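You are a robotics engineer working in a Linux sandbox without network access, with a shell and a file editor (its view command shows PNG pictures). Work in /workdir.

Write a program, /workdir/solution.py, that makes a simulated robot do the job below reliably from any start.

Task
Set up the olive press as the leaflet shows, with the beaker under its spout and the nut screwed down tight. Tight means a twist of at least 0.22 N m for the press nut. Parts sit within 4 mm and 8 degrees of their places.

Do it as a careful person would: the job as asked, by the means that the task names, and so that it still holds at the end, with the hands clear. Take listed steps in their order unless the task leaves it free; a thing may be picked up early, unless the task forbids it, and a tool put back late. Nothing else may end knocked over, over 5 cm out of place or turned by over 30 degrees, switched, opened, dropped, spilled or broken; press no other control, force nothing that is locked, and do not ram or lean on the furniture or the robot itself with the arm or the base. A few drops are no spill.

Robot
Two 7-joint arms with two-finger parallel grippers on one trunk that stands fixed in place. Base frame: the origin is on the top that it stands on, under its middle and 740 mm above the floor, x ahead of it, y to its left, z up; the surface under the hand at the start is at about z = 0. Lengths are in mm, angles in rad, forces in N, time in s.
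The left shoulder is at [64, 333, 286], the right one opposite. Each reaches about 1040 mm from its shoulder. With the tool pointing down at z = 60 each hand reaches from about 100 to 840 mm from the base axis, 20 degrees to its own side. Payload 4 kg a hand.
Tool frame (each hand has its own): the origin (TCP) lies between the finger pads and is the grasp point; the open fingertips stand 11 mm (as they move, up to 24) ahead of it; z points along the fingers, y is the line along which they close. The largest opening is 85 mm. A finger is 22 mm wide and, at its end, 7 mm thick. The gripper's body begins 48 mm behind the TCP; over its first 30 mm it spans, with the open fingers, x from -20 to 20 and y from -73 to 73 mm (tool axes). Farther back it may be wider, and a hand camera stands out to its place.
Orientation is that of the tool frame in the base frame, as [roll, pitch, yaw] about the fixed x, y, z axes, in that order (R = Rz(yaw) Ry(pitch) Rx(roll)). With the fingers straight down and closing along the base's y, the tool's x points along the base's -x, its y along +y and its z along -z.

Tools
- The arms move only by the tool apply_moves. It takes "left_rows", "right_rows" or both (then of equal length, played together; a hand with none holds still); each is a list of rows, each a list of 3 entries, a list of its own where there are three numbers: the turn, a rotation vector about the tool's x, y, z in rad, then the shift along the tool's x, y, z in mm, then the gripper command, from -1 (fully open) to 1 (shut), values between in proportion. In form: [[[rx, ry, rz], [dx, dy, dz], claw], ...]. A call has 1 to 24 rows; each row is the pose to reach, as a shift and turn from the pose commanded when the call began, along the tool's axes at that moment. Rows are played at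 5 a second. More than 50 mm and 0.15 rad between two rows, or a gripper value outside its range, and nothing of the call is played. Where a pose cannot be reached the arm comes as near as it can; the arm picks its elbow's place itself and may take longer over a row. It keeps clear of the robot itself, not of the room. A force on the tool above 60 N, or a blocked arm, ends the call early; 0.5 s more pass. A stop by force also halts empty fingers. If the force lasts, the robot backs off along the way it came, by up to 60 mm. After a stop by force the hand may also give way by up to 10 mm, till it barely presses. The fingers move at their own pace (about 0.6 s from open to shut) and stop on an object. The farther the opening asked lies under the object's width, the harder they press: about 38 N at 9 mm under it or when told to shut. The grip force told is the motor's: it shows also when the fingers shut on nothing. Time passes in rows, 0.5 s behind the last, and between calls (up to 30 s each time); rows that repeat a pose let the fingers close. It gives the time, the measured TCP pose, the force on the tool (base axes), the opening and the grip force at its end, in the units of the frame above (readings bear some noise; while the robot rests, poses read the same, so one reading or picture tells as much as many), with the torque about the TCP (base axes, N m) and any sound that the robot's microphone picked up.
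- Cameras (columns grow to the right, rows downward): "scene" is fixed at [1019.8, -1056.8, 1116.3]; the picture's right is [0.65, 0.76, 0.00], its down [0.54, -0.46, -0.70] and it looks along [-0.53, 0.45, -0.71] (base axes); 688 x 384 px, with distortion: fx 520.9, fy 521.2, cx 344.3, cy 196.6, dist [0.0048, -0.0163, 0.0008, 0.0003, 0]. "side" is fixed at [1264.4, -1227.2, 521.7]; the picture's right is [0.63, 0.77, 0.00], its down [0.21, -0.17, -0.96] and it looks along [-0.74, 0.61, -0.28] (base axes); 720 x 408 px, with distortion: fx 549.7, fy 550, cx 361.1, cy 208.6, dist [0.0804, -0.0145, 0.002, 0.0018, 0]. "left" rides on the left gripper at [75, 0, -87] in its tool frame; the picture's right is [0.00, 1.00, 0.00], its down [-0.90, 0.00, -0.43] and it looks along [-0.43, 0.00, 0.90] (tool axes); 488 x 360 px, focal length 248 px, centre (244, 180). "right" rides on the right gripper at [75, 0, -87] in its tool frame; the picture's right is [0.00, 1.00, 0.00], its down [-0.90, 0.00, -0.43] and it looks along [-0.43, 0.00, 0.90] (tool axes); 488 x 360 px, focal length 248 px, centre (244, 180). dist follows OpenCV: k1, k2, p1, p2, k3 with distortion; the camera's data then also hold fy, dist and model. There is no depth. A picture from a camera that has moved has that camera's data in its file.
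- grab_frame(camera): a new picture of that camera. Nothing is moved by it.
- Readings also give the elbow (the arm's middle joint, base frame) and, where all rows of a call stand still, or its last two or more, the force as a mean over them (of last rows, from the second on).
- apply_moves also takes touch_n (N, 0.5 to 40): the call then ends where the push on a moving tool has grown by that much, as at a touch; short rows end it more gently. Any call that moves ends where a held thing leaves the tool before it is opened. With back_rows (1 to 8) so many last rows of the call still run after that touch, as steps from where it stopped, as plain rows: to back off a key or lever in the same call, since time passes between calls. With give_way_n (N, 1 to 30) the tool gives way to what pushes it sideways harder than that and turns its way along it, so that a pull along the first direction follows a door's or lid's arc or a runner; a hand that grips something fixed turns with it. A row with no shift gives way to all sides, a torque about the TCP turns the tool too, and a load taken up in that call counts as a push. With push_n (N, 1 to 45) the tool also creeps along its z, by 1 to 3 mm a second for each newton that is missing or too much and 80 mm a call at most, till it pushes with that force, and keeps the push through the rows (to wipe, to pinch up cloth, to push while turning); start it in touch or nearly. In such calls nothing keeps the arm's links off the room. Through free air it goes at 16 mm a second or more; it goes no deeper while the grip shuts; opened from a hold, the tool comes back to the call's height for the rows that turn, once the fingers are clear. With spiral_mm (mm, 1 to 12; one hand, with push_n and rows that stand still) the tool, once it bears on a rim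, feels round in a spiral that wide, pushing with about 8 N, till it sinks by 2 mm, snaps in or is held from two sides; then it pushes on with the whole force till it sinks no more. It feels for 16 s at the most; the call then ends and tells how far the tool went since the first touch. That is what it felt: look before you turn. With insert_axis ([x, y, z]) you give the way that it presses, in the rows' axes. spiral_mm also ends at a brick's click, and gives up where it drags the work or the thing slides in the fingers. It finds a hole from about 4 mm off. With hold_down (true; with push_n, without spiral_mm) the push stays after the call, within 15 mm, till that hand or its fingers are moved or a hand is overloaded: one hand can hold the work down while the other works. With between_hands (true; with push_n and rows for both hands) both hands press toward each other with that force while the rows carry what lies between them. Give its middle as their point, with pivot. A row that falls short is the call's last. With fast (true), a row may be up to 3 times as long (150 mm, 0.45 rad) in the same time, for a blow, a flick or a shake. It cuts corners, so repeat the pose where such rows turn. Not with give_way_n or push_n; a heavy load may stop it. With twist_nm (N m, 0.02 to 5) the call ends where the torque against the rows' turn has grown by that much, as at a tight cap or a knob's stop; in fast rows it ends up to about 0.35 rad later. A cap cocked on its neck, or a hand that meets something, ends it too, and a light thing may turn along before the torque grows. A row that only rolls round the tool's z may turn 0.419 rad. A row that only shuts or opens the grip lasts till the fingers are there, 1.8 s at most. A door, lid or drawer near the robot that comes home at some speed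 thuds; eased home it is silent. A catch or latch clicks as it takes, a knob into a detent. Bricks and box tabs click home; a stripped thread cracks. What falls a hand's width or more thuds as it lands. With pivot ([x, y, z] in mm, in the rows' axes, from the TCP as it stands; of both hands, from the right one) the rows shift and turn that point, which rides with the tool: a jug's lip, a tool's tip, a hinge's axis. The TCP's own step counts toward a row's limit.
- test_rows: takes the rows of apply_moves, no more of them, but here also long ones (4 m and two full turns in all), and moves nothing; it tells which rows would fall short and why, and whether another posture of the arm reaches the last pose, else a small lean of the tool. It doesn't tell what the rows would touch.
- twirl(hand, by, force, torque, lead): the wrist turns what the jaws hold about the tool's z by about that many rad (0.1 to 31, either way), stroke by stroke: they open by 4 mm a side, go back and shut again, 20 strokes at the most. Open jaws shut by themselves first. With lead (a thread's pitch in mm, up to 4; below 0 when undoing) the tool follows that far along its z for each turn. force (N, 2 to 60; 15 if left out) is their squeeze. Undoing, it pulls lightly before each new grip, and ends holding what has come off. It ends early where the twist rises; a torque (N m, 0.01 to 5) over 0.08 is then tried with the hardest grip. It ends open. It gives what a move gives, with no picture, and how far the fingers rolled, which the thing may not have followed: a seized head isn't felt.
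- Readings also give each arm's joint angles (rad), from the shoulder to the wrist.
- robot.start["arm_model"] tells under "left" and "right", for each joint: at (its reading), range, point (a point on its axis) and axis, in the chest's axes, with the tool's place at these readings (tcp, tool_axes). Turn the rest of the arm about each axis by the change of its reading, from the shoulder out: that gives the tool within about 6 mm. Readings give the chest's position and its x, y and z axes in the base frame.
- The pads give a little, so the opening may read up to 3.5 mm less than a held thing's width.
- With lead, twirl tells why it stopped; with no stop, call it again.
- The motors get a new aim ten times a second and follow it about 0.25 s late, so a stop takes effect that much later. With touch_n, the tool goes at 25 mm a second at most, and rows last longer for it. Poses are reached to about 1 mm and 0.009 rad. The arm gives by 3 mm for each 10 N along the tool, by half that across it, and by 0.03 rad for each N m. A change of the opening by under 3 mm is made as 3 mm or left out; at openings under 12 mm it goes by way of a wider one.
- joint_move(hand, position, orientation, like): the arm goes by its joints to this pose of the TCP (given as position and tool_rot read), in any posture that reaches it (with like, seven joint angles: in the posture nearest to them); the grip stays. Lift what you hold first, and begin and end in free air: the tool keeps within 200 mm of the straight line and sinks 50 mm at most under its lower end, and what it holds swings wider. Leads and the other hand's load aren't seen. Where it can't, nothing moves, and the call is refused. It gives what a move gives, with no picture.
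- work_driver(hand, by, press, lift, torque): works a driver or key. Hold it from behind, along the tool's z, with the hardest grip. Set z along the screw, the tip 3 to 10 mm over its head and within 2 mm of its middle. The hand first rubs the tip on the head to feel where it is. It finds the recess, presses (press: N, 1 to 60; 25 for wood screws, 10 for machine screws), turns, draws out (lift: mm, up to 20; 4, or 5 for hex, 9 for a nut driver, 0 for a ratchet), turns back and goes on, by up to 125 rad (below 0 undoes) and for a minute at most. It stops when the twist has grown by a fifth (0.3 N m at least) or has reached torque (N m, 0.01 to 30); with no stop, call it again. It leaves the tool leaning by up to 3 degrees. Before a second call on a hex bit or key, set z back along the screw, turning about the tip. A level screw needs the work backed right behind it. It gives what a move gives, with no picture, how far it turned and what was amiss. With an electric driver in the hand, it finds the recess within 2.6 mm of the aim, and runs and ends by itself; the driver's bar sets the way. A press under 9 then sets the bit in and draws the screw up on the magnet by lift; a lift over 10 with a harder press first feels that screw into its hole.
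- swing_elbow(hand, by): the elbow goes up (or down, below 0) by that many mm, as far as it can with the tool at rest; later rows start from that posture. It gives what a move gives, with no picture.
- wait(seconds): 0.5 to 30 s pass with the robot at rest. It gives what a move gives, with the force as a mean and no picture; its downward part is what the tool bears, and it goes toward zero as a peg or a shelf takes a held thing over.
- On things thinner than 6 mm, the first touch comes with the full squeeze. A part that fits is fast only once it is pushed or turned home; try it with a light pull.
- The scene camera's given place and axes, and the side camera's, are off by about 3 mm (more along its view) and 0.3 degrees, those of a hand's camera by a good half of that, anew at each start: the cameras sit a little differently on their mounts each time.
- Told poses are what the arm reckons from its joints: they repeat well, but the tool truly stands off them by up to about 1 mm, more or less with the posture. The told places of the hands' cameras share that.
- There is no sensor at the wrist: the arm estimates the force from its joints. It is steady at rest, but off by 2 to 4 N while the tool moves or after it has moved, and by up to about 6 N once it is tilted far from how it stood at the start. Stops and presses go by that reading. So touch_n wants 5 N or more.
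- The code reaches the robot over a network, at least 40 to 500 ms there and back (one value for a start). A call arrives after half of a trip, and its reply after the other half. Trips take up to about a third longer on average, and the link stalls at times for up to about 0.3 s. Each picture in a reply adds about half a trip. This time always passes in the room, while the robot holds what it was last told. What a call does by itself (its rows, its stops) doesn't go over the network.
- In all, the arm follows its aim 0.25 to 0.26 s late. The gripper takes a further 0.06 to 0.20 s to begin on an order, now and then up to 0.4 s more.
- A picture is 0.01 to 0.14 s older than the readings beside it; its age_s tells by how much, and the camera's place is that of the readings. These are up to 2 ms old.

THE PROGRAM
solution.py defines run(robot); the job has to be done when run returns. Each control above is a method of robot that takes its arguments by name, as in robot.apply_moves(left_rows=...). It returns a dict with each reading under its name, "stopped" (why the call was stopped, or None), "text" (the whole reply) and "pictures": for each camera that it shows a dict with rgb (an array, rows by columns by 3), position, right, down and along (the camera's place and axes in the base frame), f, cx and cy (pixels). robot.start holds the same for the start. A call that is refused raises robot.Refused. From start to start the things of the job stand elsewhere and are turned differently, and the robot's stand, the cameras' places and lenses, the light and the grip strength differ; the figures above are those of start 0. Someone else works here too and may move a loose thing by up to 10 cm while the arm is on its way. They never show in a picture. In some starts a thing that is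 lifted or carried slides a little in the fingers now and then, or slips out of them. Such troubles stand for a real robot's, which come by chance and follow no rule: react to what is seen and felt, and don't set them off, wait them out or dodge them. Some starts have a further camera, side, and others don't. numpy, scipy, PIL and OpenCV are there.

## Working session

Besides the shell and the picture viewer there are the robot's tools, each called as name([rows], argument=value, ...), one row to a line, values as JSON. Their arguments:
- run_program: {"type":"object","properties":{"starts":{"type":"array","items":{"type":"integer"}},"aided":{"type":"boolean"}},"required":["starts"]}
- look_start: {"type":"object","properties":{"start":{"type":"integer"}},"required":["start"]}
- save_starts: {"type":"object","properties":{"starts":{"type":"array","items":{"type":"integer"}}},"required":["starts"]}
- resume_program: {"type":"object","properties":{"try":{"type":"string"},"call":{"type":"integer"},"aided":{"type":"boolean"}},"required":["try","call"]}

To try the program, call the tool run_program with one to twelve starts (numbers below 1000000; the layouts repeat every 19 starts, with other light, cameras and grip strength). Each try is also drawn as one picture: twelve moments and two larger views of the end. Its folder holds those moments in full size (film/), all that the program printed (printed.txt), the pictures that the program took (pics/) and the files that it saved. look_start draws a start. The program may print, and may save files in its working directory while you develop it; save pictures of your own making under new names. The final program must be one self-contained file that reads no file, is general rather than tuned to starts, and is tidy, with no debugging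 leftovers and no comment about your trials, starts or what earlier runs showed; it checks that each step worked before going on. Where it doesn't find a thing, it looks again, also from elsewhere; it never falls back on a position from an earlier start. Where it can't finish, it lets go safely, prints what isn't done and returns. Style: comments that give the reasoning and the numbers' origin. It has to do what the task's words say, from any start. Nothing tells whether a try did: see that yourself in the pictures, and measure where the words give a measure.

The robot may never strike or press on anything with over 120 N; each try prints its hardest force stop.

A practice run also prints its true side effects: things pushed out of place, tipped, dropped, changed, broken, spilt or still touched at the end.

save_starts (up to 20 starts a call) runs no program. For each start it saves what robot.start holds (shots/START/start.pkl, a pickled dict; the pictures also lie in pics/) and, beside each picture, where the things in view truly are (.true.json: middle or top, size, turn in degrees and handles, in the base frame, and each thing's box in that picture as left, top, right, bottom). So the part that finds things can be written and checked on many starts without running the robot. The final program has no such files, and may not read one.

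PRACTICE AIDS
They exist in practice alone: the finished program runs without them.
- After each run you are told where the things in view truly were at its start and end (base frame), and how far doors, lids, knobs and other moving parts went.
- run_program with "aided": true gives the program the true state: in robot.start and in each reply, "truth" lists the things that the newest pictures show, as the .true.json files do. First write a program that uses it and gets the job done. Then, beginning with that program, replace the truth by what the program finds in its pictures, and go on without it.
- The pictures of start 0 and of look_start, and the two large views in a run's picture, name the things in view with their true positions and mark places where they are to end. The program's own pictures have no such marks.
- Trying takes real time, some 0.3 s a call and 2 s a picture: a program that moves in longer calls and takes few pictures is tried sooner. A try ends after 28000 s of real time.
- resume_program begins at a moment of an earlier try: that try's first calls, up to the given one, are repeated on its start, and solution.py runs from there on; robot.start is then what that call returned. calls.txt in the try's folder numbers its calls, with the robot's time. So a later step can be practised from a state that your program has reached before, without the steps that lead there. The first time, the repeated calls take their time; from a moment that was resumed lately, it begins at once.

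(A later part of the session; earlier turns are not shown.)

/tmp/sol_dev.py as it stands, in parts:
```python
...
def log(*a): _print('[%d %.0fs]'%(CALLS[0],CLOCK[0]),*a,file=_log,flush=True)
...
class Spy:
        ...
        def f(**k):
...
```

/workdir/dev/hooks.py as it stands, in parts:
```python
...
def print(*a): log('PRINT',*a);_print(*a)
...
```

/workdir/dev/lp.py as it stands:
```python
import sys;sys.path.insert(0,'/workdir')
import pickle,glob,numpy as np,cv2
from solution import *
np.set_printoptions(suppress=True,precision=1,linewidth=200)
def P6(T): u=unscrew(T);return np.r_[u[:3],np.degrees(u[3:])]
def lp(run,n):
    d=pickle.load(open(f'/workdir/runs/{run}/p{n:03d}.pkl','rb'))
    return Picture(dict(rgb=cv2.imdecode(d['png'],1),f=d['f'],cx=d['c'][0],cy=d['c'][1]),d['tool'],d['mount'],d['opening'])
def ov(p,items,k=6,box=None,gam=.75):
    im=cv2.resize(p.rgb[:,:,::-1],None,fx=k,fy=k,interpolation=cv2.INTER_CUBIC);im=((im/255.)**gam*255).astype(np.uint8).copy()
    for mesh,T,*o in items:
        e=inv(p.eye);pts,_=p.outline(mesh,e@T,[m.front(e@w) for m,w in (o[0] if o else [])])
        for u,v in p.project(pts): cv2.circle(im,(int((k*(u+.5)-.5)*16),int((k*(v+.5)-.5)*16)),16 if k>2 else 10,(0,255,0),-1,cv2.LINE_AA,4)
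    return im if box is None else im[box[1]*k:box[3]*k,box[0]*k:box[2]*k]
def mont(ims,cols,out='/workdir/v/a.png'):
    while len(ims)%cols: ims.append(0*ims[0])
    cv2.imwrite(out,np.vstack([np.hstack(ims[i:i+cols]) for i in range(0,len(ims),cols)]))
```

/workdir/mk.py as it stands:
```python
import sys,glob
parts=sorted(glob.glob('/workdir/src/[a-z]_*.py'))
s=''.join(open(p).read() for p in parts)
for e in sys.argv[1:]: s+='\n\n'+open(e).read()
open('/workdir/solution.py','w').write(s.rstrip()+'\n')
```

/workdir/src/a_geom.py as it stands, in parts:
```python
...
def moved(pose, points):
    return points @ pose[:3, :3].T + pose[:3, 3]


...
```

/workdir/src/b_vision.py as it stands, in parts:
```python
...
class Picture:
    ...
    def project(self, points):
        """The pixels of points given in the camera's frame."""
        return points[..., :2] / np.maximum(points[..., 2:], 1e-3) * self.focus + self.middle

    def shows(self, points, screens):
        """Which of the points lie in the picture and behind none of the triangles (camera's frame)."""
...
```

run_program(starts=[64,65,66,67,68,69,70,71], aided=true)

```text
start 64: the program ran to its end; ended at 2145 s after 1272 calls; force stops 0; side effects: none; picture: runs/026_start64/film.png
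truly, at the start (base frame, mm): oil beaker middle [206.0, -689.0, 23.0], turned 73.0 degrees; filled press mat middle [419.0, -496.0, 12.0], turned 87.0 degrees; filled press mat middle [426.0, -705.0, 12.0], turned 96.0 degrees; basket half middle [195.0, -515.0, 40.0], turned 93.0 degrees; basket staple middle [307.0, -541.0, 37.0], turned 97.0 degrees; half plate middle [454.0, -93.0, 16.0], turned 102.0 degrees; basket half middle [159.0, -48.0, 40.0], turned 91.0 degrees; basket staple middle [300.0, -485.0, 37.0], turned 97.0 degrees; half plate middle [455.0, 82.0, 16.0], turned 79.0 degrees; press block middle [294.0, -133.0, 12.0], turned 75.0 degrees; press block middle [337.0, -64.0, 12.0], turned 91.0 degrees; press block middle [341.0, -11.0, 12.0], turned 101.0 degrees; press block middle [319.0, 46.0, 12.0], turned 92.0 degrees; thrust disc middle [304.0, -715.0, 9.0], turned 90.0 degrees; press nut middle [239.0, 129.0, 11.0], turned -146.0 degrees; staple rest middle [303.0, -513.0, 20.0], turned 97.0 degrees
truly, at the end (base frame, mm): oil beaker middle [374.0, -300.0, 39.0], turned -167.0 degrees; filled press mat middle [247.0, -300.0, 110.0], turned 77.0 degrees; filled press mat middle [245.0, -298.0, 87.0], turned 35.0 degrees; basket half middle [283.0, -301.0, 115.0], turned -90.0 degrees; basket staple middle [246.0, -219.0, 140.0], turned -89.0 degrees; half plate middle [214.0, -300.0, 137.0], turned 90.0 degrees; basket half middle [208.0, -301.0, 115.0], turned 90.0 degrees; basket staple middle [245.0, -383.0, 140.0], turned -90.0 degrees; half plate middle [276.0, -299.0, 137.0], turned -90.0 degrees; press block middle [247.0, -331.0, 145.0], turned 90.0 degrees; press block middle [275.0, -300.0, 169.0], turned -179.0 degrees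; press block middle [214.0, -300.0, 169.0], turned -179.0 degrees; press block middle [247.0, -269.0, 145.0], turned 90.0 degrees; thrust disc middle [245.0, -300.0, 190.0], turned -35.0 degrees; press nut middle [245.0, -300.0, 210.0], turned 155.0 degrees
Setback: forced drop.
Setback: forced drop.
Setback: forced drop.
Setback: forced drop.
Setback: forced drop.
Setback: forced drop.
Setback: forced drop.
Setback: forced drop.
Setback: the nut does not sit in the fingers as it should.
Setback: the nut has slid too far for the hand to get in with it.
The press is set up and its nut is tight.

start 65: the program ran to its end; ended at 2408 s after 1363 calls; force stops 0; side effects: bp plate0 on the floor; bp half1 was dropped, not set down; bp plate0 was dropped, not set down; bp mat0 was dropped, not set down; picture: runs/026_start65/film.png
truly, at the start (base frame, mm): oil beaker middle [65.0, -743.0, 23.0], turned 88.0 degrees; filled press mat middle [440.0, -573.0, 12.0], turned 92.0 degrees; filled press mat middle [435.0, -736.0, 12.0], turned 85.0 degrees; basket half middle [142.0, -599.0, 40.0], turned 85.0 degrees; basket staple middle [313.0, -572.0, 37.0], turned 95.0 degrees; half plate middle [451.0, -160.0, 16.0], turned 91.0 degrees; basket half middle [156.0, -106.0, 40.0], turned 77.0 degrees; basket staple middle [308.0, -516.0, 37.0], turned 95.0 degrees; half plate middle [440.0, 13.0, 16.0], turned 99.0 degrees; press block middle [303.0, -203.0, 12.0], turned 102.0 degrees; press block middle [281.0, -127.0, 12.0], turned 68.0 degrees; press block middle [319.0, -71.0, 12.0], turned 90.0 degrees; press block middle [288.0, -11.0, 12.0], turned 77.0 degrees; thrust disc middle [302.0, -778.0, 9.0], turned 94.0 degrees; press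 nut middle [226.0, 99.0, 11.0], turned 149.0 degrees; staple rest middle [311.0, -544.0, 20.0], turned 95.0 degrees
truly, at the end (base frame, mm): oil beaker middle [374.0, -349.0, 39.0], turned -75.0 degrees; filled press mat middle [368.0, -432.0, 28.0], turned 54.0 degrees; filled press mat middle [249.0, -353.0, 87.0], turned 26.0 degrees; basket half middle [207.0, -348.0, 115.0], turned 90.0 degrees; basket staple middle [244.0, -266.0, 140.0], turned -91.0 degrees; half plate middle [1026.0, 74.0, -724.0], turned 75.0 degrees; basket half middle [282.0, -349.0, 115.0], turned -90.0 degrees; basket staple middle [244.0, -432.0, 140.0], turned 89.0 degrees; half plate middle [213.0, -349.0, 114.0], turned 90.0 degrees; press block middle [303.0, -203.0, 12.0], turned 102.0 degrees; press block middle [281.0, -127.0, 12.0], turned 68.0 degrees; press block middle [319.0, -71.0, 12.0], turned 90.0 degrees; press block middle [288.0, -11.0, 12.0], turned 77.0 degrees; thrust disc middle [302.0, -778.0, 9.0], turned 94.0 degrees; press nut middle [226.0, 99.0, 11.0], turned 149.0 degrees; staple rest middle [311.0, -544.0, 20.0], turned 94.0 degrees
Setback: forced drop.
Setback: the right arm did not arrive (stopped in row 3 (right hand): the force on the tool changed by as much as was asked; the commanded pose now lies on the row's line, as far along as the tool got).
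Setback: the right arm did not arrive (stopped in row 6 (right hand): the force on the tool changed by as much as was asked; the commanded pose now lies on the row's line, as far along as the tool got).
Setback: the right arm did not arrive (stopped in row 7 (right hand): the force on the tool changed by as much as was asked; the commanded pose now lies on the row's line, as far along as the tool got).
Setback: forced drop.
Setback: the mat is not in the fingers.
Setback: forced drop.
Setback: forced drop.
Setback: the half plate is not in the fingers.
Setback: the half plate is not in the fingers.
Setback: forced drop.
Setback: no arm can move the half plate.
Setback: no arm can move the half plate.
Setback: no arm can move the half plate.
Setback: no arm can move the half plate.
Setback: no arm can move the half plate.
Setback: no arm can move the half plate.
Setback: no arm can move the half plate.
Setback: no arm can move the half plate.
Setback: no arm can move the half plate.
Stopped: the half plate could not be brought to its place. Not done: half plates, lower blocks, upper blocks, thrust disc, nut, tightening.

start 66: the program ran to its end; ended at 2404 s after 1450 calls; force stops 0; side effects: bp half1 is still touched; picture: runs/026_start66/film.png
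truly, at the start (base frame, mm): oil beaker middle [178.0, -736.0, 23.0], turned 64.0 degrees; filled press mat middle [437.0, -536.0, 12.0], turned 99.0 degrees; filled press mat middle [432.0, -734.0, 12.0], turned 85.0 degrees; basket half middle [174.0, -568.0, 40.0], turned 95.0 degrees; basket staple middle [296.0, -620.0, 37.0], turned 81.0 degrees; half plate middle [461.0, -134.0, 16.0], turned 96.0 degrees; basket half middle [119.0, -144.0, 40.0], turned 105.0 degrees; basket staple middle [305.0, -564.0, 37.0], turned 81.0 degrees; half plate middle [442.0, 35.0, 16.0], turned 81.0 degrees; press block middle [278.0, -187.0, 12.0], turned 70.0 degrees; press block middle [237.0, -123.0, 12.0], turned 85.0 degrees; press block middle [248.0, -57.0, 12.0], turned 88.0 degrees; press block middle [306.0, -15.0, 12.0], turned 90.0 degrees; thrust disc middle [280.0, -746.0, 9.0], turned 99.0 degrees; press nut middle [285.0, 62.0, 11.0], turned -154.0 degrees; leaflet middle [-42.0, -651.0, 133.0], turned 92.0 degrees
truly, at the end (base frame, mm): oil beaker middle [373.0, -350.0, 39.0], turned 51.0 degrees; filled press mat middle [246.0, -350.0, 110.0], turned 114.0 degrees; filled press mat middle [246.0, -351.0, 87.0], turned 52.0 degrees; basket half middle [207.0, -350.0, 115.0], turned 89.0 degrees; basket staple middle [293.0, -622.0, 37.0], turned 86.0 degrees; half plate middle [461.0, -134.0, 16.0], turned 96.0 degrees; basket half middle [96.0, 50.0, 37.0], turned -157.0 degrees; basket staple middle [296.0, -567.0, 37.0], turned 86.0 degrees; half plate middle [442.0, 35.0, 16.0], turned 81.0 degrees; press block middle [278.0, -187.0, 12.0], turned 70.0 degrees; press block middle [237.0, -123.0, 12.0], turned 85.0 degrees; press block middle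 [248.0, -57.0, 12.0], turned 88.0 degrees; press block middle [306.0, -15.0, 12.0], turned 90.0 degrees; thrust disc middle [280.0, -746.0, 9.0], turned 99.0 degrees; press nut middle [285.0, 62.0, 11.0], turned -154.0 degrees; staple rest middle [293.0, -595.0, 20.0], turned 86.0 degrees
Setback: the beaker is not in the fingers.
Setback: forced drop.
Setback: the beaker or something near it has been moved.
Setback: forced drop.
Setback: the right arm did not arrive (stopped in row 5 (right hand): the held thing left the tool; the commanded pose is now the measured one).
Setback: forced drop.
Setback: row 1 steps farther than a row can; nothing moved.
Setback: the basket half is not in the fingers.
Setback: the basket half is not in the fingers.
Setback: the basket half is not in the fingers.
Setback: the basket half is not in the fingers.
Setback: the basket half is not in the fingers.
Setback: the basket half is not in the fingers.
Setback: the basket half is not in the fingers.
Setback: the basket half is not in the fingers.
Setback: the basket half is not in the fingers.
Setback: the basket half is not in the fingers.
Setback: the basket half is not in the fingers.
Setback: the basket half is not in the fingers.
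Stopped: the basket half could not be brought to its place. Not done: basket, staples, half plates, lower blocks, upper blocks, thrust disc, nut, tightening.

start 67: the program ran to its end; ended at 1374 s after 944 calls; force stops 0; side effects: none; picture: runs/026_start67/film.png
truly, at the start (base frame, mm): oil beaker middle [171.0, -694.0, 23.0], turned 80.0 degrees; filled press mat middle [433.0, -492.0, 12.0], turned 102.0 degrees; filled press mat middle [410.0, -705.0, 12.0], turned 99.0 degrees; basket half middle [174.0, -523.0, 40.0], turned 75.0 degrees; basket staple middle [307.0, -525.0, 37.0], turned 98.0 degrees; half plate middle [448.0, -112.0, 16.0], turned 96.0 degrees; basket half middle [174.0, -80.0, 40.0], turned 77.0 degrees; basket staple middle [300.0, -470.0, 37.0], turned 98.0 degrees; half plate middle [453.0, 82.0, 16.0], turned 75.0 degrees; press block middle [352.0, -118.0, 12.0], turned 89.0 degrees; press block middle [325.0, -70.0, 12.0], turned 97.0 degrees; press block middle [307.0, -18.0, 12.0], turned 98.0 degrees; press block middle [333.0, 37.0, 12.0], turned 98.0 degrees; thrust disc middle [269.0, -687.0, 9.0], turned 91.0 degrees; press nut middle [301.0, 110.0, 11.0], turned 161.0 degrees; staple rest middle [303.0, -498.0, 20.0], turned 98.0 degrees
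truly, at the end (base frame, mm): oil beaker middle [372.0, -299.0, 39.0], turned -165.0 degrees; filled press mat middle [247.0, -302.0, 110.0], turned 116.0 degrees; filled press mat middle [246.0, -302.0, 87.0], turned 52.0 degrees; basket half middle [283.0, -302.0, 115.0], turned -90.0 degrees; basket staple middle [314.0, -508.0, 35.0], turned 104.0 degrees; half plate middle [448.0, -112.0, 16.0], turned 96.0 degrees; basket half middle [207.0, -302.0, 115.0], turned 90.0 degrees; basket staple middle [244.0, -219.0, 140.0], turned -90.0 degrees; half plate middle [453.0, 82.0, 16.0], turned 75.0 degrees; press block middle [352.0, -118.0, 12.0], turned 89.0 degrees; press block middle [325.0, -70.0, 12.0], turned 97.0 degrees; press block middle [307.0, -18.0, 12.0], turned 98.0 degrees; press block middle [333.0, 37.0, 12.0], turned 98.0 degrees; thrust disc middle [269.0, -687.0, 9.0], turned 91.0 degrees; press nut middle [301.0, 110.0, 11.0], turned 161.0 degrees
Setback: forced drop.
Setback: the beaker or something near it has been moved.
Setback: the beaker does not sit in the fingers as it should.
Setback: the beaker or something near it has been moved.
Setback: the beaker does not sit in the fingers as it should.
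Setback: forced drop.
Setback: the right arm did not arrive (stopped in row 5 (right hand): the force on the tool changed by as much as was asked; the commanded pose now lies on the row's line, as far along as the tool got).
Setback: the staple or something near it has been moved.
Setback: the staple or something near it has been moved.
Setback: the staple or something near it has been moved.
Setback: no arm can move the staple.
Setback: no arm can move the staple.
Setback: no arm can move the staple.
Setback: no arm can move the staple.
Setback: no arm can move the staple.
Setback: no arm can move the staple.
Setback: no arm can move the staple.
Setback: no arm can move the staple.
Setback: no arm can move the staple.
Setback: no arm can move the staple.
Setback: no arm can move the staple.
Setback: no arm can move the staple.
Stopped: the staple could not be brought to its place. Not done: staples, half plates, lower blocks, upper blocks, thrust disc, nut, tightening.

start 68: the program ran to its end; ended at 2122 s after 1611 calls; force stops 0; side effects: none; picture: runs/026_start68/film.png
truly, at the start (base frame, mm): oil beaker middle [174.0, -669.0, 23.0], turned 93.0 degrees; filled press mat middle [424.0, -497.0, 12.0], turned 102.0 degrees; filled press mat middle [415.0, -683.0, 12.0], turned 82.0 degrees; basket half middle [194.0, -521.0, 40.0], turned 98.0 degrees; basket staple middle [302.0, -555.0, 37.0], turned 100.0 degrees; half plate middle [450.0, -114.0, 16.0], turned 79.0 degrees; basket half middle [166.0, -60.0, 40.0], turned 59.0 degrees; basket staple middle [292.0, -500.0, 37.0], turned 100.0 degrees; half plate middle [441.0, 32.0, 16.0], turned 98.0 degrees; press block middle [325.0, -141.0, 12.0], turned 108.0 degrees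; press block middle [311.0, -74.0, 12.0], turned 87.0 degrees; press block middle [317.0, -28.0, 12.0], turned 88.0 degrees; press block middle [332.0, 21.0, 12.0], turned 92.0 degrees; thrust disc middle [288.0, -718.0, 9.0], turned 81.0 degrees; press nut middle [301.0, 140.0, 11.0], turned 172.0 degrees; staple rest middle [297.0, -527.0, 20.0], turned 100.0 degrees
truly, at the end (base frame, mm): oil beaker middle [374.0, -299.0, 39.0], turned -74.0 degrees; filled press mat middle [247.0, -301.0, 110.0], turned 118.0 degrees; filled press mat middle [246.0, -300.0, 87.0], turned 83.0 degrees; basket half middle [282.0, -300.0, 115.0], turned -90.0 degrees; basket staple middle [445.0, -448.0, 4.0], turned 108.0 degrees; half plate middle [450.0, -114.0, 16.0], turned 79.0 degrees; basket half middle [208.0, -299.0, 115.0], turned 91.0 degrees; basket staple middle [244.0, -217.0, 140.0], turned 87.0 degrees; half plate middle [441.0, 32.0, 16.0], turned 98.0 degrees; press block middle [325.0, -141.0, 12.0], turned 108.0 degrees; press block middle [311.0, -74.0, 12.0], turned 87.0 degrees; press block middle [317.0, -28.0, 12.0], turned 88.0 degrees; press block middle [332.0, 21.0, 12.0], turned 92.0 degrees; thrust disc middle [288.0, -718.0, 9.0], turned 81.0 degrees; press nut middle [301.0, 140.0, 11.0], turned 172.0 degrees; staple rest middle [296.0, -527.0, 20.0], turned 100.0 degrees
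Setback: forced drop.
Setback: the beaker or something near it has been moved.
Setback: forced drop.
Setback: the right arm did not arrive (stopped in row 7 (right hand): the held thing left the tool; the commanded pose is now the measured one).
Setback: forced drop.
Setback: the right arm did not arrive (stopped in row 7 (right hand): the held thing left the tool; the commanded pose is now the measured one).
Setback: no staple is in sight.
Setback: no staple is in sight.
Setback: no staple is in sight.
Setback: no staple is in sight.
Setback: no staple is in sight.
Setback: no staple is in sight.
Setback: no staple is in sight.
Setback: no staple is in sight.
Setback: no staple is in sight.
Setback: no staple is in sight.
Setback: no staple is in sight.
Setback: no staple is in sight.
Stopped: the staple could not be brought to its place. Not done: staples, half plates, lower blocks, upper blocks, thrust disc, nut, tightening.

start 69: the program ran to its end; ended at 2101 s after 1190 calls; force stops 0; side effects: bp plate0 on the floor; picture: runs/026_start69/film.png
truly, at the start (base frame, mm): oil beaker middle [203.0, -708.0, 23.0], turned 108.0 degrees; filled press mat middle [416.0, -511.0, 12.0], turned 89.0 degrees; filled press mat middle [426.0, -663.0, 12.0], turned 99.0 degrees; basket half middle [200.0, -525.0, 40.0], turned 87.0 degrees; basket staple middle [303.0, -536.0, 37.0], turned 98.0 degrees; half plate middle [442.0, -105.0, 16.0], turned 85.0 degrees; basket half middle [168.0, -35.0, 40.0], turned 113.0 degrees; basket staple middle [295.0, -481.0, 37.0], turned 98.0 degrees; half plate middle [464.0, 88.0, 16.0], turned 86.0 degrees; press block middle [319.0, -139.0, 12.0], turned 93.0 degrees; press block middle [300.0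, -76.0, 12.0], turned 82.0 degrees; press block middle [327.0, -8.0, 12.0], turned 89.0 degrees; press block middle [314.0, 42.0, 12.0], turned 96.0 degrees; thrust disc middle [295.0, -718.0, 9.0], turned 92.0 degrees; press nut middle [231.0, 132.0, 11.0], turned -178.0 degrees; staple rest middle [299.0, -509.0, 20.0], turned 98.0 degrees
truly, at the end (base frame, mm): oil beaker middle [374.0, -299.0, 39.0], turned -161.0 degrees; filled press mat middle [247.0, -300.0, 87.0], turned 104.0 degrees; filled press mat middle [245.0, -300.0, 110.0], turned 55.0 degrees; basket half middle [282.0, -300.0, 115.0], turned -90.0 degrees; basket staple middle [309.0, -427.0, 4.0], turned -160.0 degrees; half plate middle [-37.0, -513.0, -710.0], turned -119.0 degrees; basket half middle [207.0, -299.0, 115.0], turned 90.0 degrees; basket staple middle [245.0, -217.0, 140.0], turned -92.0 degrees; half plate middle [464.0, 88.0, 16.0], turned 86.0 degrees; press block middle [319.0, -139.0, 12.0], turned 93.0 degrees; press block middle [300.0, -76.0, 12.0], turned 82.0 degrees; press block middle [327.0, -8.0, 12.0], turned 89.0 degrees; press block middle [314.0, 42.0, 12.0], turned 96.0 degrees; thrust disc middle [295.0, -718.0, 9.0], turned 92.0 degrees; press nut middle [231.0, 132.0, 11.0], turned -178.0 degrees; leaflet middle [34.0, -723.0, 133.0], turned 88.0 degrees
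Setback: forced drop.
Setback: forced drop.
Setback: forced drop.
Setback: the left arm did not arrive (stopped in row 7 (left hand): the held thing left the tool; the commanded pose is now the measured one).
Setback: the staple is not where it was put.
Setback: no arm can move the staple.
Setback: no arm can move the staple.
Setback: no arm can move the staple.
Setback: no arm can move the staple.
Setback: no arm can move the staple.
Setback: no arm can move the staple.
Setback: no arm can move the staple.
Setback: no arm can move the staple.
Setback: no arm can move the staple.
Stopped: the staple could not be brought to its place. Not done: staples, half plates, lower blocks, upper blocks, thrust disc, nut, tightening.

start 70: the program ran to its end; ended at 1847 s after 1142 calls; force stops 0; side effects: none; picture: runs/026_start70/film.png
truly, at the start (base frame, mm): oil beaker middle [191.0, -696.0, 23.0], turned 101.0 degrees; filled press mat middle [415.0, -522.0, 12.0], turned 80.0 degrees; filled press mat middle [429.0, -687.0, 12.0], turned 100.0 degrees; basket half middle [207.0, -549.0, 40.0], turned 84.0 degrees; basket staple middle [306.0, -552.0, 37.0], turned 96.0 degrees; half plate middle [457.0, -96.0, 16.0], turned 99.0 degrees; basket half middle [200.0, -40.0, 40.0], turned 92.0 degrees; basket staple middle [300.0, -496.0, 37.0], turned 96.0 degrees; half plate middle [461.0, 95.0, 16.0], turned 79.0 degrees; press block middle [303.0, -156.0, 12.0], turned 78.0 degrees; press block middle [304.0, -73.0, 12.0], turned 94.0 degrees; press block middle [347.0, -25.0, 12.0], turned 83.0 degrees; press block middle [359.0, 24.0, 12.0], turned 84.0 degrees; thrust disc middle [289.0, -712.0, 9.0], turned 93.0 degrees; press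 nut middle [270.0, 128.0, 11.0], turned -151.0 degrees; staple rest middle [303.0, -524.0, 20.0], turned 96.0 degrees
truly, at the end (base frame, mm): oil beaker middle [373.0, -300.0, 39.0], turned -157.0 degrees; filled press mat middle [244.0, -298.0, 110.0], turned 95.0 degrees; filled press mat middle [246.0, -301.0, 87.0], turned 54.0 degrees; basket half middle [282.0, -300.0, 115.0], turned -90.0 degrees; basket staple middle [291.0, -432.0, 17.0], turned 179.0 degrees; half plate middle [457.0, -96.0, 16.0], turned 99.0 degrees; basket half middle [207.0, -300.0, 115.0], turned 90.0 degrees; basket staple middle [244.0, -218.0, 140.0], turned -90.0 degrees; half plate middle [461.0, 95.0, 16.0], turned 79.0 degrees; press block middle [303.0, -156.0, 12.0], turned 78.0 degrees; press block middle [304.0, -73.0, 12.0], turned 94.0 degrees; press block middle [347.0, -25.0, 12.0], turned 83.0 degrees; press block middle [359.0, 24.0, 12.0], turned 84.0 degrees; thrust disc middle [289.0, -712.0, 9.0], turned 93.0 degrees; press nut middle [270.0, 128.0, 11.0], turned -151.0 degrees; staple rest middle [285.0, -527.0, 20.0], turned 97.0 degrees
Setback: forced drop.
Setback: forced drop.
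Setback: forced drop.
Setback: forced drop.
Setback: the staple or something near it has been moved.
Setback: the staple is not in the fingers.
Setback: the staple is not in the fingers.
Setback: the right arm did not arrive (stopped in row 17 (right hand): the force on the tool changed by as much as was asked; the commanded pose now lies on the row's line, as far along as the tool got).
Setback: the right arm did not arrive (stopped in row 15 (right hand): the force on the tool changed by as much as was asked; the commanded pose now lies on the row's line, as far along as the tool got).
Setback: no arm can move the staple.
Setback: no arm can move the staple.
Setback: no arm can move the staple.
Setback: no staple is in sight.
Setback: no staple is in sight.
Setback: the staple or something near it has been moved.
Setback: no arm can move the staple.
Setback: no arm can move the staple.
Stopped: the staple could not be brought to its place. Not done: staples, half plates, lower blocks, upper blocks, thrust disc, nut, tightening.

start 71: the program ran to its end; ended at 1227 s after 790 calls; force stops 0; side effects: none; picture: runs/026_start71/film.png
truly, at the start (base frame, mm): oil beaker middle [194.0, -686.0, 23.0], turned 88.0 degrees; filled press mat middle [395.0, -480.0, 12.0], turned 90.0 degrees; filled press mat middle [421.0, -628.0, 12.0], turned 80.0 degrees; basket half middle [186.0, -526.0, 40.0], turned 89.0 degrees; basket staple middle [278.0, -511.0, 37.0], turned 78.0 degrees; half plate middle [451.0, -97.0, 16.0], turned 87.0 degrees; basket half middle [142.0, -53.0, 40.0], turned 73.0 degrees; basket staple middle [290.0, -456.0, 37.0], turned 78.0 degrees; half plate middle [458.0, 78.0, 16.0], turned 77.0 degrees; press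 block middle [300.0, -122.0, 12.0], turned 84.0 degrees; press block middle [349.0, -74.0, 12.0], turned 90.0 degrees; press block middle [279.0, -9.0, 12.0], turned 86.0 degrees; press block middle [330.0, 81.0, 12.0], turned 98.0 degrees; thrust disc middle [289.0, -724.0, 9.0], turned 105.0 degrees; press nut middle [167.0, 119.0, 11.0], turned -159.0 degrees; staple rest middle [284.0, -483.0, 20.0], turned 78.0 degrees
truly, at the end (base frame, mm): oil beaker middle [374.0, -300.0, 39.0], turned -55.0 degrees; filled press mat middle [247.0, -299.0, 87.0], turned 96.0 degrees; filled press mat middle [245.0, -299.0, 110.0], turned 33.0 degrees; basket half middle [283.0, -301.0, 115.0], turned -89.0 degrees; basket staple middle [244.0, -218.0, 140.0], turned -88.0 degrees; half plate middle [451.0, -97.0, 16.0], turned 87.0 degrees; basket half middle [207.0, -302.0, 115.0], turned 90.0 degrees; basket staple middle [338.0, -482.0, 4.0], turned -76.0 degrees; half plate middle [458.0, 78.0, 16.0], turned 77.0 degrees; press block middle [300.0, -122.0, 12.0], turned 84.0 degrees; press block middle [349.0, -74.0, 12.0], turned 90.0 degrees; press block middle [279.0, -9.0, 12.0], turned 86.0 degrees; press block middle [330.0, 81.0, 12.0], turned 98.0 degrees; thrust disc middle [289.0, -724.0, 9.0], turned 105.0 degrees; press nut middle [167.0, 119.0, 11.0], turned -159.0 degrees
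Setback: forced drop.
Setback: the right arm did not arrive (stopped in row 5 (right hand): the held thing left the tool; the commanded pose is now the measured one).
Setback: forced drop.
Setback: the staple catches on something.
Setback: forced drop.
Setback: no arm can move the staple.
Setback: no arm can move the staple.
Setback: no arm can move the staple.
Setback: no arm can move the staple.
Setback: no arm can move the staple.
Setback: no arm can move the staple.
Setback: no arm can move the staple.
Setback: no arm can move the staple.
Setback: no arm can move the staple.
Setback: no arm can move the staple.
Stopped: the staple could not be brought to its place. Not done: staples, half plates, lower blocks, upper blocks, thrust disc, nut, tightening.
```

```bash
cd /workdir && python3 mk.py && cat > dev/lf.sh <<'E'
#!/bin/bash
# lf.sh run fromcall tocall width
awk -v a=$2 -v b=$3 '{n=substr($1,2)+0} n>=a&&n<=b' /workdir/runs/$1/log.txt | grep -v "test:" | sed -E "s/^\[([0-9]+) [0-9]+s\] +/\1 /; s/share \[.* ([0-9]+)\]/s\1/; s/el \[[^]]*\] //; s/stopped in (row [0-9]+) \([a-z]+ hand\): the (force|held).*/STOP \1 \2/; s/\{'touch_n': ([0-9]+).0\}/t\1/; s/\[ +/[/g; s/\(STOP.*//" | tr -s ' ' | cut -c1-${4:-170}
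E
chmod +x dev/lf.sh; grep -n "DROP" runs/026_start*/log.txt | cut -c1-130
```

```text
runs/026_start64/log.txt:6:[127 205s] DROP beaker at [ 321.9 -592.9   79.7] 6 of 17 w 0.0
runs/026_start64/log.txt:26:[243 388s] DROP mat at [ 417.  -493.5   38.3] 1 of 8 w 0.0
runs/026_start64/log.txt:48:[366 597s] DROP basket half at [ 365.3 -537.4   80.4] 14 of 24 w 0.0
runs/026_start64/log.txt:79:[532 880s] DROP staple at [ 297.6 -487.6   62.3] 1 of 5 w 0.0
runs/026_start64/log.txt:95:[614 1006s] DROP half plate at [ 246.  -299.6  237.7] 10 of 10 w 0.0
runs/026_start64/log.txt:110:[681 1123s] DROP block at [ 294.6 -132.9  149. ] 1 of 6 w 0.0
runs/026_start64/log.txt:146:[875 1426s] DROP thrust disc at [ 351.9 -453.6  115.3] 14 of 26 w 0.0
runs/026_start64/log.txt:165:[981 1577s] DROP nut at [ 284.8 -251.4  236.2] 11 of 13 w 0.0
runs/026_start65/log.txt:20:[220 424s] DROP mat at [ 319.1 -394.2  236.1] 6 of 8 w 0.0
runs/026_start65/log.txt:47:[389 681s] DROP beaker at [ 386.6 -340.4   97.3] 1 of 2 w 0.0
runs/026_start65/log.txt:70:[560 979s] DROP basket half at [ 231.1 -281.9  235.9] 6 of 8 w 0.0
runs/026_start65/log.txt:116:[795 1477s] DROP staple at [ 307.4 -517.4   63.6] 1 of 5 w 0.0
runs/026_start65/log.txt:156:[1042 1876s] DROP half plate at [ 308.  -348.2  176.1] 18 of 24 w 0.0
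runs/026_start66/log.txt:11:[157 266s] DROP beaker at [ 398.9 -576.2   88.3] 14 of 24 w 0.0
runs/026_start66/log.txt:35:[312 533s] DROP mat at [ 400.9 -522.    55.1] 6 of 12 w 0.0
runs/026_start66/log.txt:71:[564 941s] DROP basket half at [ 158.  -133.2  230.1] 1 of 7 w 0.0
runs/026_start67/log.txt:6:[129 191s] DROP beaker at [ 395.2 -425.2   81.1] 12 of 16 w 0.0
runs/026_start67/log.txt:71:[485 702s] DROP staple at [ 314.6 -511.    78.5] 2 of 23 w 0.0
runs/026_start68/log.txt:6:[136 212s] DROP beaker at [ 305.6 -583.6   96.8] 15 of 43 w 0.0
runs/026_start68/log.txt:50:[361 587s] DROP mat at [ 419.2 -581.9   46.1] 3 of 11 w 0.0
runs/026_start68/log.txt:93:[665 1044s] DROP basket half at [ 364.8 -536.2   80.8] 15 of 25 w 0.0
runs/026_start69/log.txt:41:[350 607s] DROP staple at [ 321.7 -484.8   79.5] 4 of 23 w 0.0
runs/026_start69/log.txt:55:[427 722s] DROP beaker at [ 396.3 -299.5   97.4] 1 of 2 w 0.0
runs/026_start69/log.txt:99:[682 1203s] DROP half plate at [ 344.9 -237.7  236. ] 6 of 9 w 0.0
runs/026_start70/log.txt:7:[132 206s] DROP beaker at [ 233.4 -671.6  102.3] 3 of 22 w 0.0
runs/026_start70/log.txt:27:[263 404s] DROP mat at [ 415.3 -520.1   39.2] 1 of 9 w 0.0
runs/026_start70/log.txt:44:[392 580s] DROP basket half at [ 247.4 -111.5  137.9] 3 of 8 w 0.0
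runs/026_start70/log.txt:66:[529 822s] DROP staple at [ 337.3 -405.    80.5] 9 of 23 w 0.0
runs/026_start71/log.txt:6:[128 217s] DROP beaker at [ 223.1 -670.4   63.9] 2 of 16 w 0.0
runs/026_start71/log.txt:42:[347 569s] DROP basket half at [179.6 -64.6  37. ] 1 of 8 w 0.0
runs/026_start71/log.txt:80:[577 961s] DROP staple at [ 284.3 -440.5   62.8] 6 of 25 w 0.0
```

```bash
cd /workdir && echo 67; dev/lf.sh 026_start67 470 640; echo 69; dev/lf.sh 026_start69 340 860; echo 71; dev/lf.sh 026_start71 540 640
```

```text
67
470 plan staple right at [307. -526.6 14.1] lean -15 room 9.7/3.0 ease 27/26
480 held [-0.4 1.1 -0.6 1.4 2.4 1.1] s92 w 34.1
485 DROP staple at [314.6 -511. 78.5] 2 of 23 w 0.0
485 PRINT Setback: forced drop.
503 inspect beaker fresh [127.1 1.3 16.7 -0. 0.7 0. ] misfit 2.2 s91 SECOND LOOK
508 r 2 [192.4 -284.2 323.1] F [0.4 -1.3 0. ] w 85.2 0.0 
509 r 0 {'seconds': 0.5} [192.6 -284.1 323.1] F [0.4 -1.3 0.1] w 85.2 0.0 
512 r 5 [195.1 -293.7 323. ] F [-2.1 0. 0.6] w 85.2 0.1 
513 r 6 [198.7 -307.2 323.3] F [-1.2 0.2 0.3] w 85.2 0.0 
517 inspect basket half fresh [0.1 -0.8 75.5 -0.3 0. 179.1] misfit 1.7 s88 SECOND LOOK
531 inspect basket half fresh [-0.7 -0.4 75.3 0.1 -0.2 0.4] misfit 1.6 s87 SECOND LOOK
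543 review 2 {'lacks': ['staple']}
557 STATE 13
558 plan staple FALLEN3 w34 tilt0 right at [330.2 -301.5 73.4] lean -45 room 6.8/4.5 ease 22/3
566 r 8 t18 [378.8 -290.1 94.1] F [-1.1 -0.6 1. ] w 1.6 19.8 STOP row 5 force
566 PRINT Setback: the right arm did not arrive 
583 inspect beaker fresh [127. 1. 17.1 0. 0.4 0.1] misfit 2.3 s91 SECOND LOOK
588 r 2 [192.6 -283.3 323.5] F [-0.4 -0.7 0.2] w 85.2 0.2 
589 r 0 {'seconds': 0.5} [192.8 -283.3 323.5] F [-0.4 -0.7 0.1] w 85.2 0.0 
597 inspect basket half fresh [0.1 -0.7 75.4 -0.5 0. 179.2] misfit 1.6 s89 SECOND LOOK
611 inspect basket half fresh [-0.7 -0.4 75.2 0.1 -0.1 0.6] misfit 1.9 s78 SECOND LOOK
623 review 2 {'lacks': ['staple']}
637 STATE 14
638 plan staple FALLEN3 w34 tilt89 to [407. -492.] right at [334.9 -484. 62.7] lean -15 room 5.8/9.5 ease 30/25
69
345 held [0.3 0. 0. 0.3 0.1 0. ] s73 w 34.0
350 DROP staple at [321.7 -484.8 79.5] 4 of 23 w 0.0
350 PRINT Setback: forced drop.
355 TRUTH odd ('basket staple', [397.0, -414.0, 14.0], 97.0, 118, [0.0, 28.0])
368 inspect beaker fresh [128.7 -0.5 18.3 0.1 1.4 -2. ] misfit 3.3 s83 SECOND LOOK
373 r 2 [191.6 -282.5 323. ] F [0.7 -1.3 0.5] w 85.1 0.1 
374 r 0 {'seconds': 0.5} [191.7 -282.5 323. ] F [0.8 -1.2 0.3] w 85.1 0.0 
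377 r 5 [195.6 -293. 323.4] F [0.1 -0.7 -0.7] w 85.1 0.0 
378 r 6 [197.3 -305.6 322.2] F [-0.1 -0.6 0.1] w 85.1 0.1 
382 inspect basket half fresh [-0.1 0.5 75.4 0.3 0. -179.7] misfit 0.9 s81 SECOND LOOK
396 inspect basket half fresh [0.1 -1. 75.5 0. -0.2 0.3] misfit 1.2 s76 SECOND LOOK
408 review 2 {'new': [(3, [396.0, -389.0, 12.0])]}
408 STATE 8
409 plan beaker to [374. -299.] right at [373.9 -299.7 18.3] lean 20 room 13.7/12.1 ease 6/5
422 held [-0.2 0. 0.4 -0.4 -0.7 -0.1] s72 w 54.4
427 DROP beaker at [396.3 -299.5 97.4] 1 of 2 w 0.0
427 PRINT Setback: forced drop.
438 r 5 [199.7 -280.7 323.4] F [0.7 -0.9 -2. ] w 85.1 0.2 
439 r 2 [192.9 -283.2 322. ] F [0.5 1. -0.5] w 85.1 0.1 
440 r 0 {'seconds': 0.5} [192.9 -283.1 322.1] F [0.5 1. -0.6] w 85.1 0.0 
443 r 5 [196. -293.1 322.3] F [-1.2 0.8 0.3] w 85.1 0.1 
444 r 5 [197.5 -305.3 322.6] F [-1.4 1. -1.5] w 85.1 0.0 
448 inspect basket half fresh [-0.3 0.3 75.3 0.4 -0.1 -179.7] misfit 1.1 s80 SECOND LOOK
448 inspect basket half fresh [0.1 -0.8 75.5 0. -0.2 0.3] misfit 1.1 s68 SECOND LOOK
459 review 2 {'lacks': ['beaker']}
473 STATE 9
474 plan beaker to [374. -299.] right at [403.2 -273.7 18.1] lean 20 room 14.4/12.1 ease 23/5
488 held [-0. -0. 1.1 0.6 -0.1 0.2] s78 w 54.8
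498 held [-0.3 0. 1.4 1.2 -0.4 0.4] s79 w 54.8
502 held [-0.1 0. 1.1 1.5 -0.5 0.6] s85 w 54.8
525 inspect beaker fresh [128.2 -0.1 18.4 1.1 0.6 149.9] misfit 2.9 s86 SECOND LOOK
525 STATE 10
526 plan staple right at [295.1 -481.2 14.2] lean -15 room 9.2/2.6 ease 22/27
539 held [-0.3 0.1 -0.2 0.3 0.8 -0.1] s75 w 34.0
547 held [-1.1 -0.9 -0.8 -1.1 1.7 -1. ] s83 w 34.0
550 held [-1.6 -1.2 -1. -1.7 5.1 -1.3] s87 w 34.0
571 inspect staple fresh [-0.5 83.5 117.5 2.2 0.2 -4.2] misfit 1.3 s91 SECOND LOOK
571 STATE 11
572 plan staple FALLEN3 w34 tilt0 right at [393.8 -389.1 11.7] lean -45 room 13.0/3.5 ease 43/4
586 held [1.2 -0.7 0.7 -2.1 -1.8 4. ] s67 w 34.0
593 held [0.9 -0.5 0.5 -2.2 -2. 4.1] s63 w 34.0
596 held [1.3 0.3 1.3 0. -5.1 5.5] s72 w 34.0
603 TRUTH odd ('basket staple', [244.0, -390.0, 144.0], 89.0, 46, [125.0, 163.0])
603 inspect staple other [0.2 85. 117.8 2. 0.2 -3.8] misfit 2.1 s98 
619 inspect staple fresh [-1.2 -69.1 120.7 1.2 -2.6 179.3] misfit 8.7 s72 SECOND LOOK
619 STATE 12
620 plan staple right at [244.3 -368.8 120.7] lean 30 room 1.5/5.3 ease 15/14
631 held [-2. 0.3 1.4 -1.2 -0.3 1.7] s73 w 34.0
634 held [-2.1 0.1 1.4 -1.4 0.2 2.1] s82 w 34.0
637 held [-2.1 0.1 1.4 -1.2 0.2 2. ] s80 w 34.0
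639 r 1 [246.1 -390.7 176.8] F [-0.4 1.3 1.6] w 38.1 0.1 heard: thud
644 TRUTH odd ('basket staple', [309.0, -427.0, 4.0], -160.0, 90, [0.0, 8.0])
644 inspect staple other [0.2 85. 117.8 2. 0.2 -3.8] misfit 2.1 s80 
660 inspect staple fresh [0.2 -80.5 117.4 -0.3 0. -2.6] misfit 1.8 s62 SECOND LOOK
660 STATE 13
665 plan half plate left at [472.4 -108. 0.8] lean 11 room 20.0/9.2 ease 21/20
676 held [-0.7 0.3 0.2 0.2 -0.5 0. ] s84 w 8.1
679 l 1 [301.7 -237.1 277.8] F [-0.2 -1.5 1.2] w 21.8 0.1 heard: thud, thud
680 r 0 {'seconds': 2} [350.3 -739.1 399.8] F [-0.2 -0.5 -1.8] w 84.7 0.0 heard: thud, thud
682 DROP half plate at [344.9 -237.7 236. ] 6 of 9 w 0.0
682 PRINT Setback: forced drop.
687 TRUTH odd ('half plate', [-37.0, -513.0, -710.0], -119.0, 90, [-740.0, -681.0])
704 inspect beaker fresh [127.9 0. 18.3 1.6 0.5 149.8] misfit 3.0 s88 SECOND LOOK
717 inspect staple fresh [-0.1 85.6 117.7 2.1 0.2 -3.6] misfit 2.4 s95 SECOND LOOK
732 inspect staple fresh [2.5 -73.7 112.7 -0.7 -0.1 -2. ] misfit 7.5 s57 SECOND LOOK
742 review 2 {'lacks': ['half plate']}
801 review 7 {'lacks': ['half plate']}
801 STATE 14
805 plan staple left at [248.1 -373.4 112.7] lean 30 room -2.9/5.9 ease 18/21
811 review 1 {'lacks': ['half plate']}
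815 l 7 t18 [248.7 -367.4 194.5] F [-1.2 0.4 -1.7] w 0.0 32.7 STOP row 7 held
815 PRINT Setback: the left arm did not arrive 
820 TRUTH odd ('basket half', [282.0, -295.0, 118.0], -91.0, 4, [72.0, 164.0])
838 inspect beaker fresh [127.6 0.1 18.6 2. 0.3 149.7] misfit 3.3 s83 SECOND LOOK
851 inspect staple fresh [1.6 90. 118.9 4.8 0.8 8.1] misfit 5.8 s90 SECOND LOOK
71
549 inspect staple other [-1.6 84.8 117.5 4.2 1.5 0.5] misfit 1.7 s87 
559 STATE 12
560 plan staple right at [289.3 -454.1 14.5] lean -15 room 8.4/6.4 ease 15/5
571 held [-1.4 -1.3 0.4 -2.3 5. -1.2] s88 w 33.9
577 DROP staple at [284.3 -440.5 62.8] 6 of 25 w 0.0
577 PRINT Setback: forced drop.
582 TRUTH odd ('basket staple', [338.0, -482.0, 4.0], -76.0, 90, [0.0, 8.0])
594 inspect beaker fresh [128.4 0.5 17.2 0.2 1.2 0.1] misfit 2.2 s89 SECOND LOOK
608 inspect staple fresh [-1.7 84.6 117.5 4.2 1.5 1.1] misfit 1.8 s91 SECOND LOOK
621 review 2 {'new': [(3, [345.0, -504.0, -3.0])]}
621 STATE 13
621 PRINT Setback: no arm can move the staple.
625 inspect staple other [-0.4 83.5 115.6 -0.4 -1.1 0.1] misfit 2.2 s93 
634 STATE 14
634 PRINT Setback: no arm can move the staple.
638 inspect staple other [-0.3 82.3 115.6 -0.3 -1.2 0.5] misfit 2.1 s97 
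```

```bash
cd /workdir && for f in runs/0{17,18,19,20,24,25,26}_start*/log.txt; do awk -v r=$(basename $(dirname $f)) '/\] plan /{p=$4" "$5; if($0~/FALLEN/)p=p" F"} /held thing left/&&!/PRINT/{match($0,/\[ *-?[0-9.]+ +-?[0-9.]+ +-?[0-9.]+ *\] F/); print r,$1,p,"LEFT",substr($0,RSTART,RLENGTH-2)} /not in the fingers/{print r,$1,p,"NOTIN"}' $f; done | awk '!($1=="026_start66"&&$3=="basket")' | tr -s ' ' | cut -c1-90; echo; for f in runs/0{19,20,24,25,26}_start*/log.txt; do grep -c "\] plan " $f; done | paste -sd+ | bc
```

```text
017_start41 [271 basket half LEFT [ 167. -523. 182.9]
017_start41 [576 staple right NOTIN
019_start51 [127 mat right LEFT [ 420.5 -623.9 135. ]
019_start51 [148 mat right LEFT [ 404. -485.6 57.5]
020_start56 [160 mat right LEFT [ 434.5 -634.6 127.4]
020_start56 [529 block right LEFT [348.5 -59.1 137. ]
020_start56 [681 thrust disc LEFT [ 300.7 -753.6 130. ]
020_start56 [708 thrust disc LEFT [ 290.4 -771.8 60. ]
020_start58 [452 staple right LEFT [ 290.1 -472.6 100.6]
020_start60 [539 half plate LEFT [ 203.1 -300. 192.2]
020_start63 [125 beaker right NOTIN
024_start68 [573 block right LEFT [ 344.2 -134.8 176.2]
025_start65 [164 mat right NOTIN
025_start65 [165 mat right LEFT [ 428.2 -700.8 63.2]
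025_start70 [418 basket half NOTIN
025_start70 [459 basket half NOTIN
025_start70 [500 basket half NOTIN
025_start70 [542 basket half NOTIN
025_start70 [583 basket half NOTIN
025_start70 [624 basket half NOTIN
025_start70 [665 basket half NOTIN
025_start70 [691 basket half NOTIN
025_start71 [191 mat right LEFT [ 428.3 -465.4 56.1]
025_start71 [325 basket half LEFT [151.2 -32.1 182.1]
025_start72 [304 mat right LEFT [ 472.1 -319.4 66.8]
025_start72 [343 mat right LEFT [ 484.7 -307.9 62.2]
025_start72 [535 basket half LEFT [ 143.6 -516.2 181.8]
025_start72 [644 staple right LEFT [ 285.7 -500.3 94.2]
026_start65 [478 mat right NOTIN
026_start65 [926 half plate NOTIN
026_start65 [978 half plate NOTIN
026_start66 [121 beaker to NOTIN
026_start66 [367 mat right LEFT [ 338.2 -504.3 65.2]
026_start68 [519 mat right LEFT [ 456.3 -481.2 56. ]
026_start68 [830 staple right LEFT [ 326.3 -503.1 135.9]
026_start69 [815 staple left LEFT [ 248.7 -367.4 194.5]
026_start70 [680 staple FALLEN3 F NOTIN
026_start70 [751 staple FALLEN3 F NOTIN
026_start71 [192 mat right LEFT [ 412.6 -418.4 130.8]
bash: bc: command not found
```

```bash
cd /workdir && export OMP_NUM_THREADS=1 PYTHONPATH=$PYTHONPATH:dev && dev/lf.sh 026_start68 815 960 | grep -v "^[0-9]* r [0-9]* [\[{].*w 85" ; echo 70; dev/lf.sh 026_start70 520 900 | grep -v "^[0-9]* r [0-9]* [\[{].*w 85" | grep -v "inspect b"; cat > dev/t_x.py <<'E'
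from lp import *
ims=[]
for r,a,b,c in (('026_start68',831,920,(445,-448,4)),('026_start67',486,556,(314,-508,35)),('026_start70',530,600,(291,-432,17)),('026_start69',351,408,(397,-414,14))):
    row=[]
    for n in sorted(int(f[-7:-4]) for f in glob.glob(f'runs/{r}/p[0-9][0-9][0-9].pkl')):
        if a<=n<=b:
            p=lp(r,n);q=moved(inv(p.eye),np.array([c],float));u,v=p.project(q)[0].astype(int)
            if p.shows(q,p.hand)[0] and 30<u<458 and 30<v<330: row.append((q[0,2],n,ov(p,[],4,(u-30,v-30,u+30,v+30))))
    print(r,[(n,int(d)) for d,n,_ in row]);row=[x[2] for x in row][:6];ims+=row+[0*row[0]]*(6-len(row))
mont(ims,6)
E
python3 dev/t_x.py
```

```text
815 inspect basket half other [0.5 0.8 75.4 0.2 0.4 179.9] misfit 1.4 s78 
815 inspect basket half fresh [-0.5 -0.1 75.5 0.1 0.2 0. ] misfit 0.6 s71 
815 STATE 16
816 plan staple right at [300.5 -554.6 14.7] lean -15 room 9.9/2.7 ease 29/27
829 held [-0.2 0.5 -0.1 0.4 0.7 -0.1] s76 w 33.9
830 r 9 [326.3 -503.1 135.9] F [0.5 -0.5 0.3] w 3.8 2.9 STOP row 7 held
830 PRINT Setback: the right arm did not arrive 
841 TRUTH odd ('basket staple', [445.0, -448.0, 4.0], 108.0, 90, [0.0, 8.0])
851 review 2 {'gone': [('staple', [301.0, -554.0])], 'lacks': ['staple']}
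896 review 7 {'moved': [('block', 3.5)], 'lacks': ['staple']}
896 STATE 17
897 plan staple right at [290.2 -499.4 14.5] lean -15 room 8.5/6.3 ease 23/4
901 review 1 {'lacks': ['staple']}
907 held [-0.2 -0.3 -0. -0. 1. 0.2] s86 w 33.9
911 held [-0.3 -0.4 -0.3 0.2 1.7 0.1] s82 w 33.9
914 held [-0.3 -0.5 -0.3 0.1 1.8 0.2] s90 w 33.9
921 inspect staple fresh [-0.1 84.1 117.6 0. 0.3 176.1] misfit 1.8 s84 
921 STATE 18
921 PRINT Setback: no staple is in sight.
925 inspect staple other [-0.1 84.1 117.6 0.1 0.4 175.8] misfit 1.8 s86 
938 review 2 {'lacks': ['staple']}
70
522 held [0.3 0.1 -0.4 0.2 0.8 -0.3] s84 w 33.9
529 DROP staple at [337.3 -405. 80.5] 9 of 23 w 0.0
529 PRINT Setback: forced drop.
534 TRUTH odd ('basket staple', [292.0, -432.0, 17.0], -179.0, 90, [0.0, 34.0])
586 review 2 {'lacks': ['staple']}
600 STATE 11
601 plan staple FALLEN3 w34 tilt89 to [407. -492.] right at [154.1 -487.6 121. ] lean -15 room 20.0/9.5 ease 18/25
606 review 1 {'gone': [('staple', [154.0, -488.0])], 'lacks': ['staple']}
606 PRINT Setback: the staple or something near it has been moved.
621 review 2 {'lacks': ['staple']}
636 STATE 12
637 plan staple right at [300.5 -495.7 14.6] lean -15 room 9.6/3.1 ease 24/26
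648 held [0.1 -0. -0. 0.5 -0.3 -0.1] s75 w 33.9
656 held [-0.1 0.1 -0.3 0.2 -0.1 0. ] s80 w 33.9
659 held [0.4 0. 0.3 0.3 -0.2 -0. ] s75 w 33.9
666 inspect staple fresh [-0.4 82.7 117.5 0.1 -0.1 0.2] misfit 0.3 s95 
666 STATE 13
667 plan staple FALLEN3 w34 tilt0 right at [282.7 -505. 11.3] lean 0 room -1.1/0.7 ease 8/15
680 held [0. -0. 0. 0. 0. 0.] s95 w 0.0
680 PRINT Setback: the staple is not in the fingers.
685 TRUTH odd ('basket staple', [291.0, -432.0, 17.0], 179.0, 90, [0.0, 34.0])
710 inspect staple fresh [-0.5 82.3 117.4 0.3 -0. 0.3] misfit 0.4 s95 SECOND LOOK
723 review 2 {'gone': [('staple rest', [302.0, -524.0])], 'new': [('staple rest', [284.0, -527.0, 0.0])], 'lacks': ['staple']}
738 STATE 14
739 plan staple FALLEN3 w34 tilt0 right at [123.7 -500.9 92.6] lean -45 room 20.0/3.5 ease 40/3
751 held [0. 0. 0. 0. 0. -0.] s30 w 0.0
751 PRINT Setback: the staple is not in the fingers.
782 inspect staple fresh [-0.8 84.1 115.6 2.7 0.5 1.6] misfit 2.1 s92 SECOND LOOK
796 review 2 {'lacks': ['staple']}
810 STATE 15
811 plan staple FALLEN3 w34 tilt0 right at [111.5 -555.1 81.8] lean 0 room -2.7/0.7 ease 3/15
814 review 1 {'moved': [('staple', 2.5)]}
816 r 18 t9 [77.8 -555.5 126.4] F [-1.1 0.8 2.8] w 37.8 0.0 STOP row 17 force
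816 PRINT Setback: the right arm did not arrive 
821 inspect staple other [-0.8 84.1 115.6 2.7 0.5 1.6] misfit 2.1 s43 
832 review 2 {'moved': [('staple', 3.7)]}
832 STATE 16
833 plan staple FALLEN3 w34 tilt89 to [400. -514.] right at [107.6 -556.6 82.2] lean -30 room -2.6/4.7 ease 20/36
840 r 15 t9 [81.9 -553.7 115.5] F [-0.9 3.7 1.8] w 38.1 0.1 STOP row 15 force
840 PRINT Setback: the right arm did not arrive 
845 inspect staple other [-0.8 84.1 115.6 2.7 0.5 1.6] misfit 2.1 s43 
856 review 2 {'gone': [('staple', [108.0, -557.0])], 'lacks': ['staple']}
870 STATE 17
870 PRINT Setback: no arm can move the staple.
874 inspect staple other [-0.8 84.1 115.6 2.7 0.5 1.6] misfit 2.1 s43 
885 STATE 18
885 PRINT Setback: no arm can move the staple.
889 inspect staple other [-0.8 84.1 115.6 2.7 0.5 1.6] misfit 2.1 s43 
898 STATE 19
898 PRINT Setback: no arm can move the staple.
026_start68 [(841, 249), (846, 366), (851, 304), (879, 349), (884, 479), (901, 227), (907, 201)]
026_start67 [(490, 193), (503, 387), (517, 432), (531, 440), (538, 341), (543, 306), (549, 314)]
026_start70 [(534, 224), (539, 281), (546, 372), (560, 417), (574, 426), (581, 357), (586, 350), (592, 309), (600, 341)]
026_start69 [(355, 223), (368, 355), (382, 402), (396, 409), (403, 353), (408, 306)]
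```

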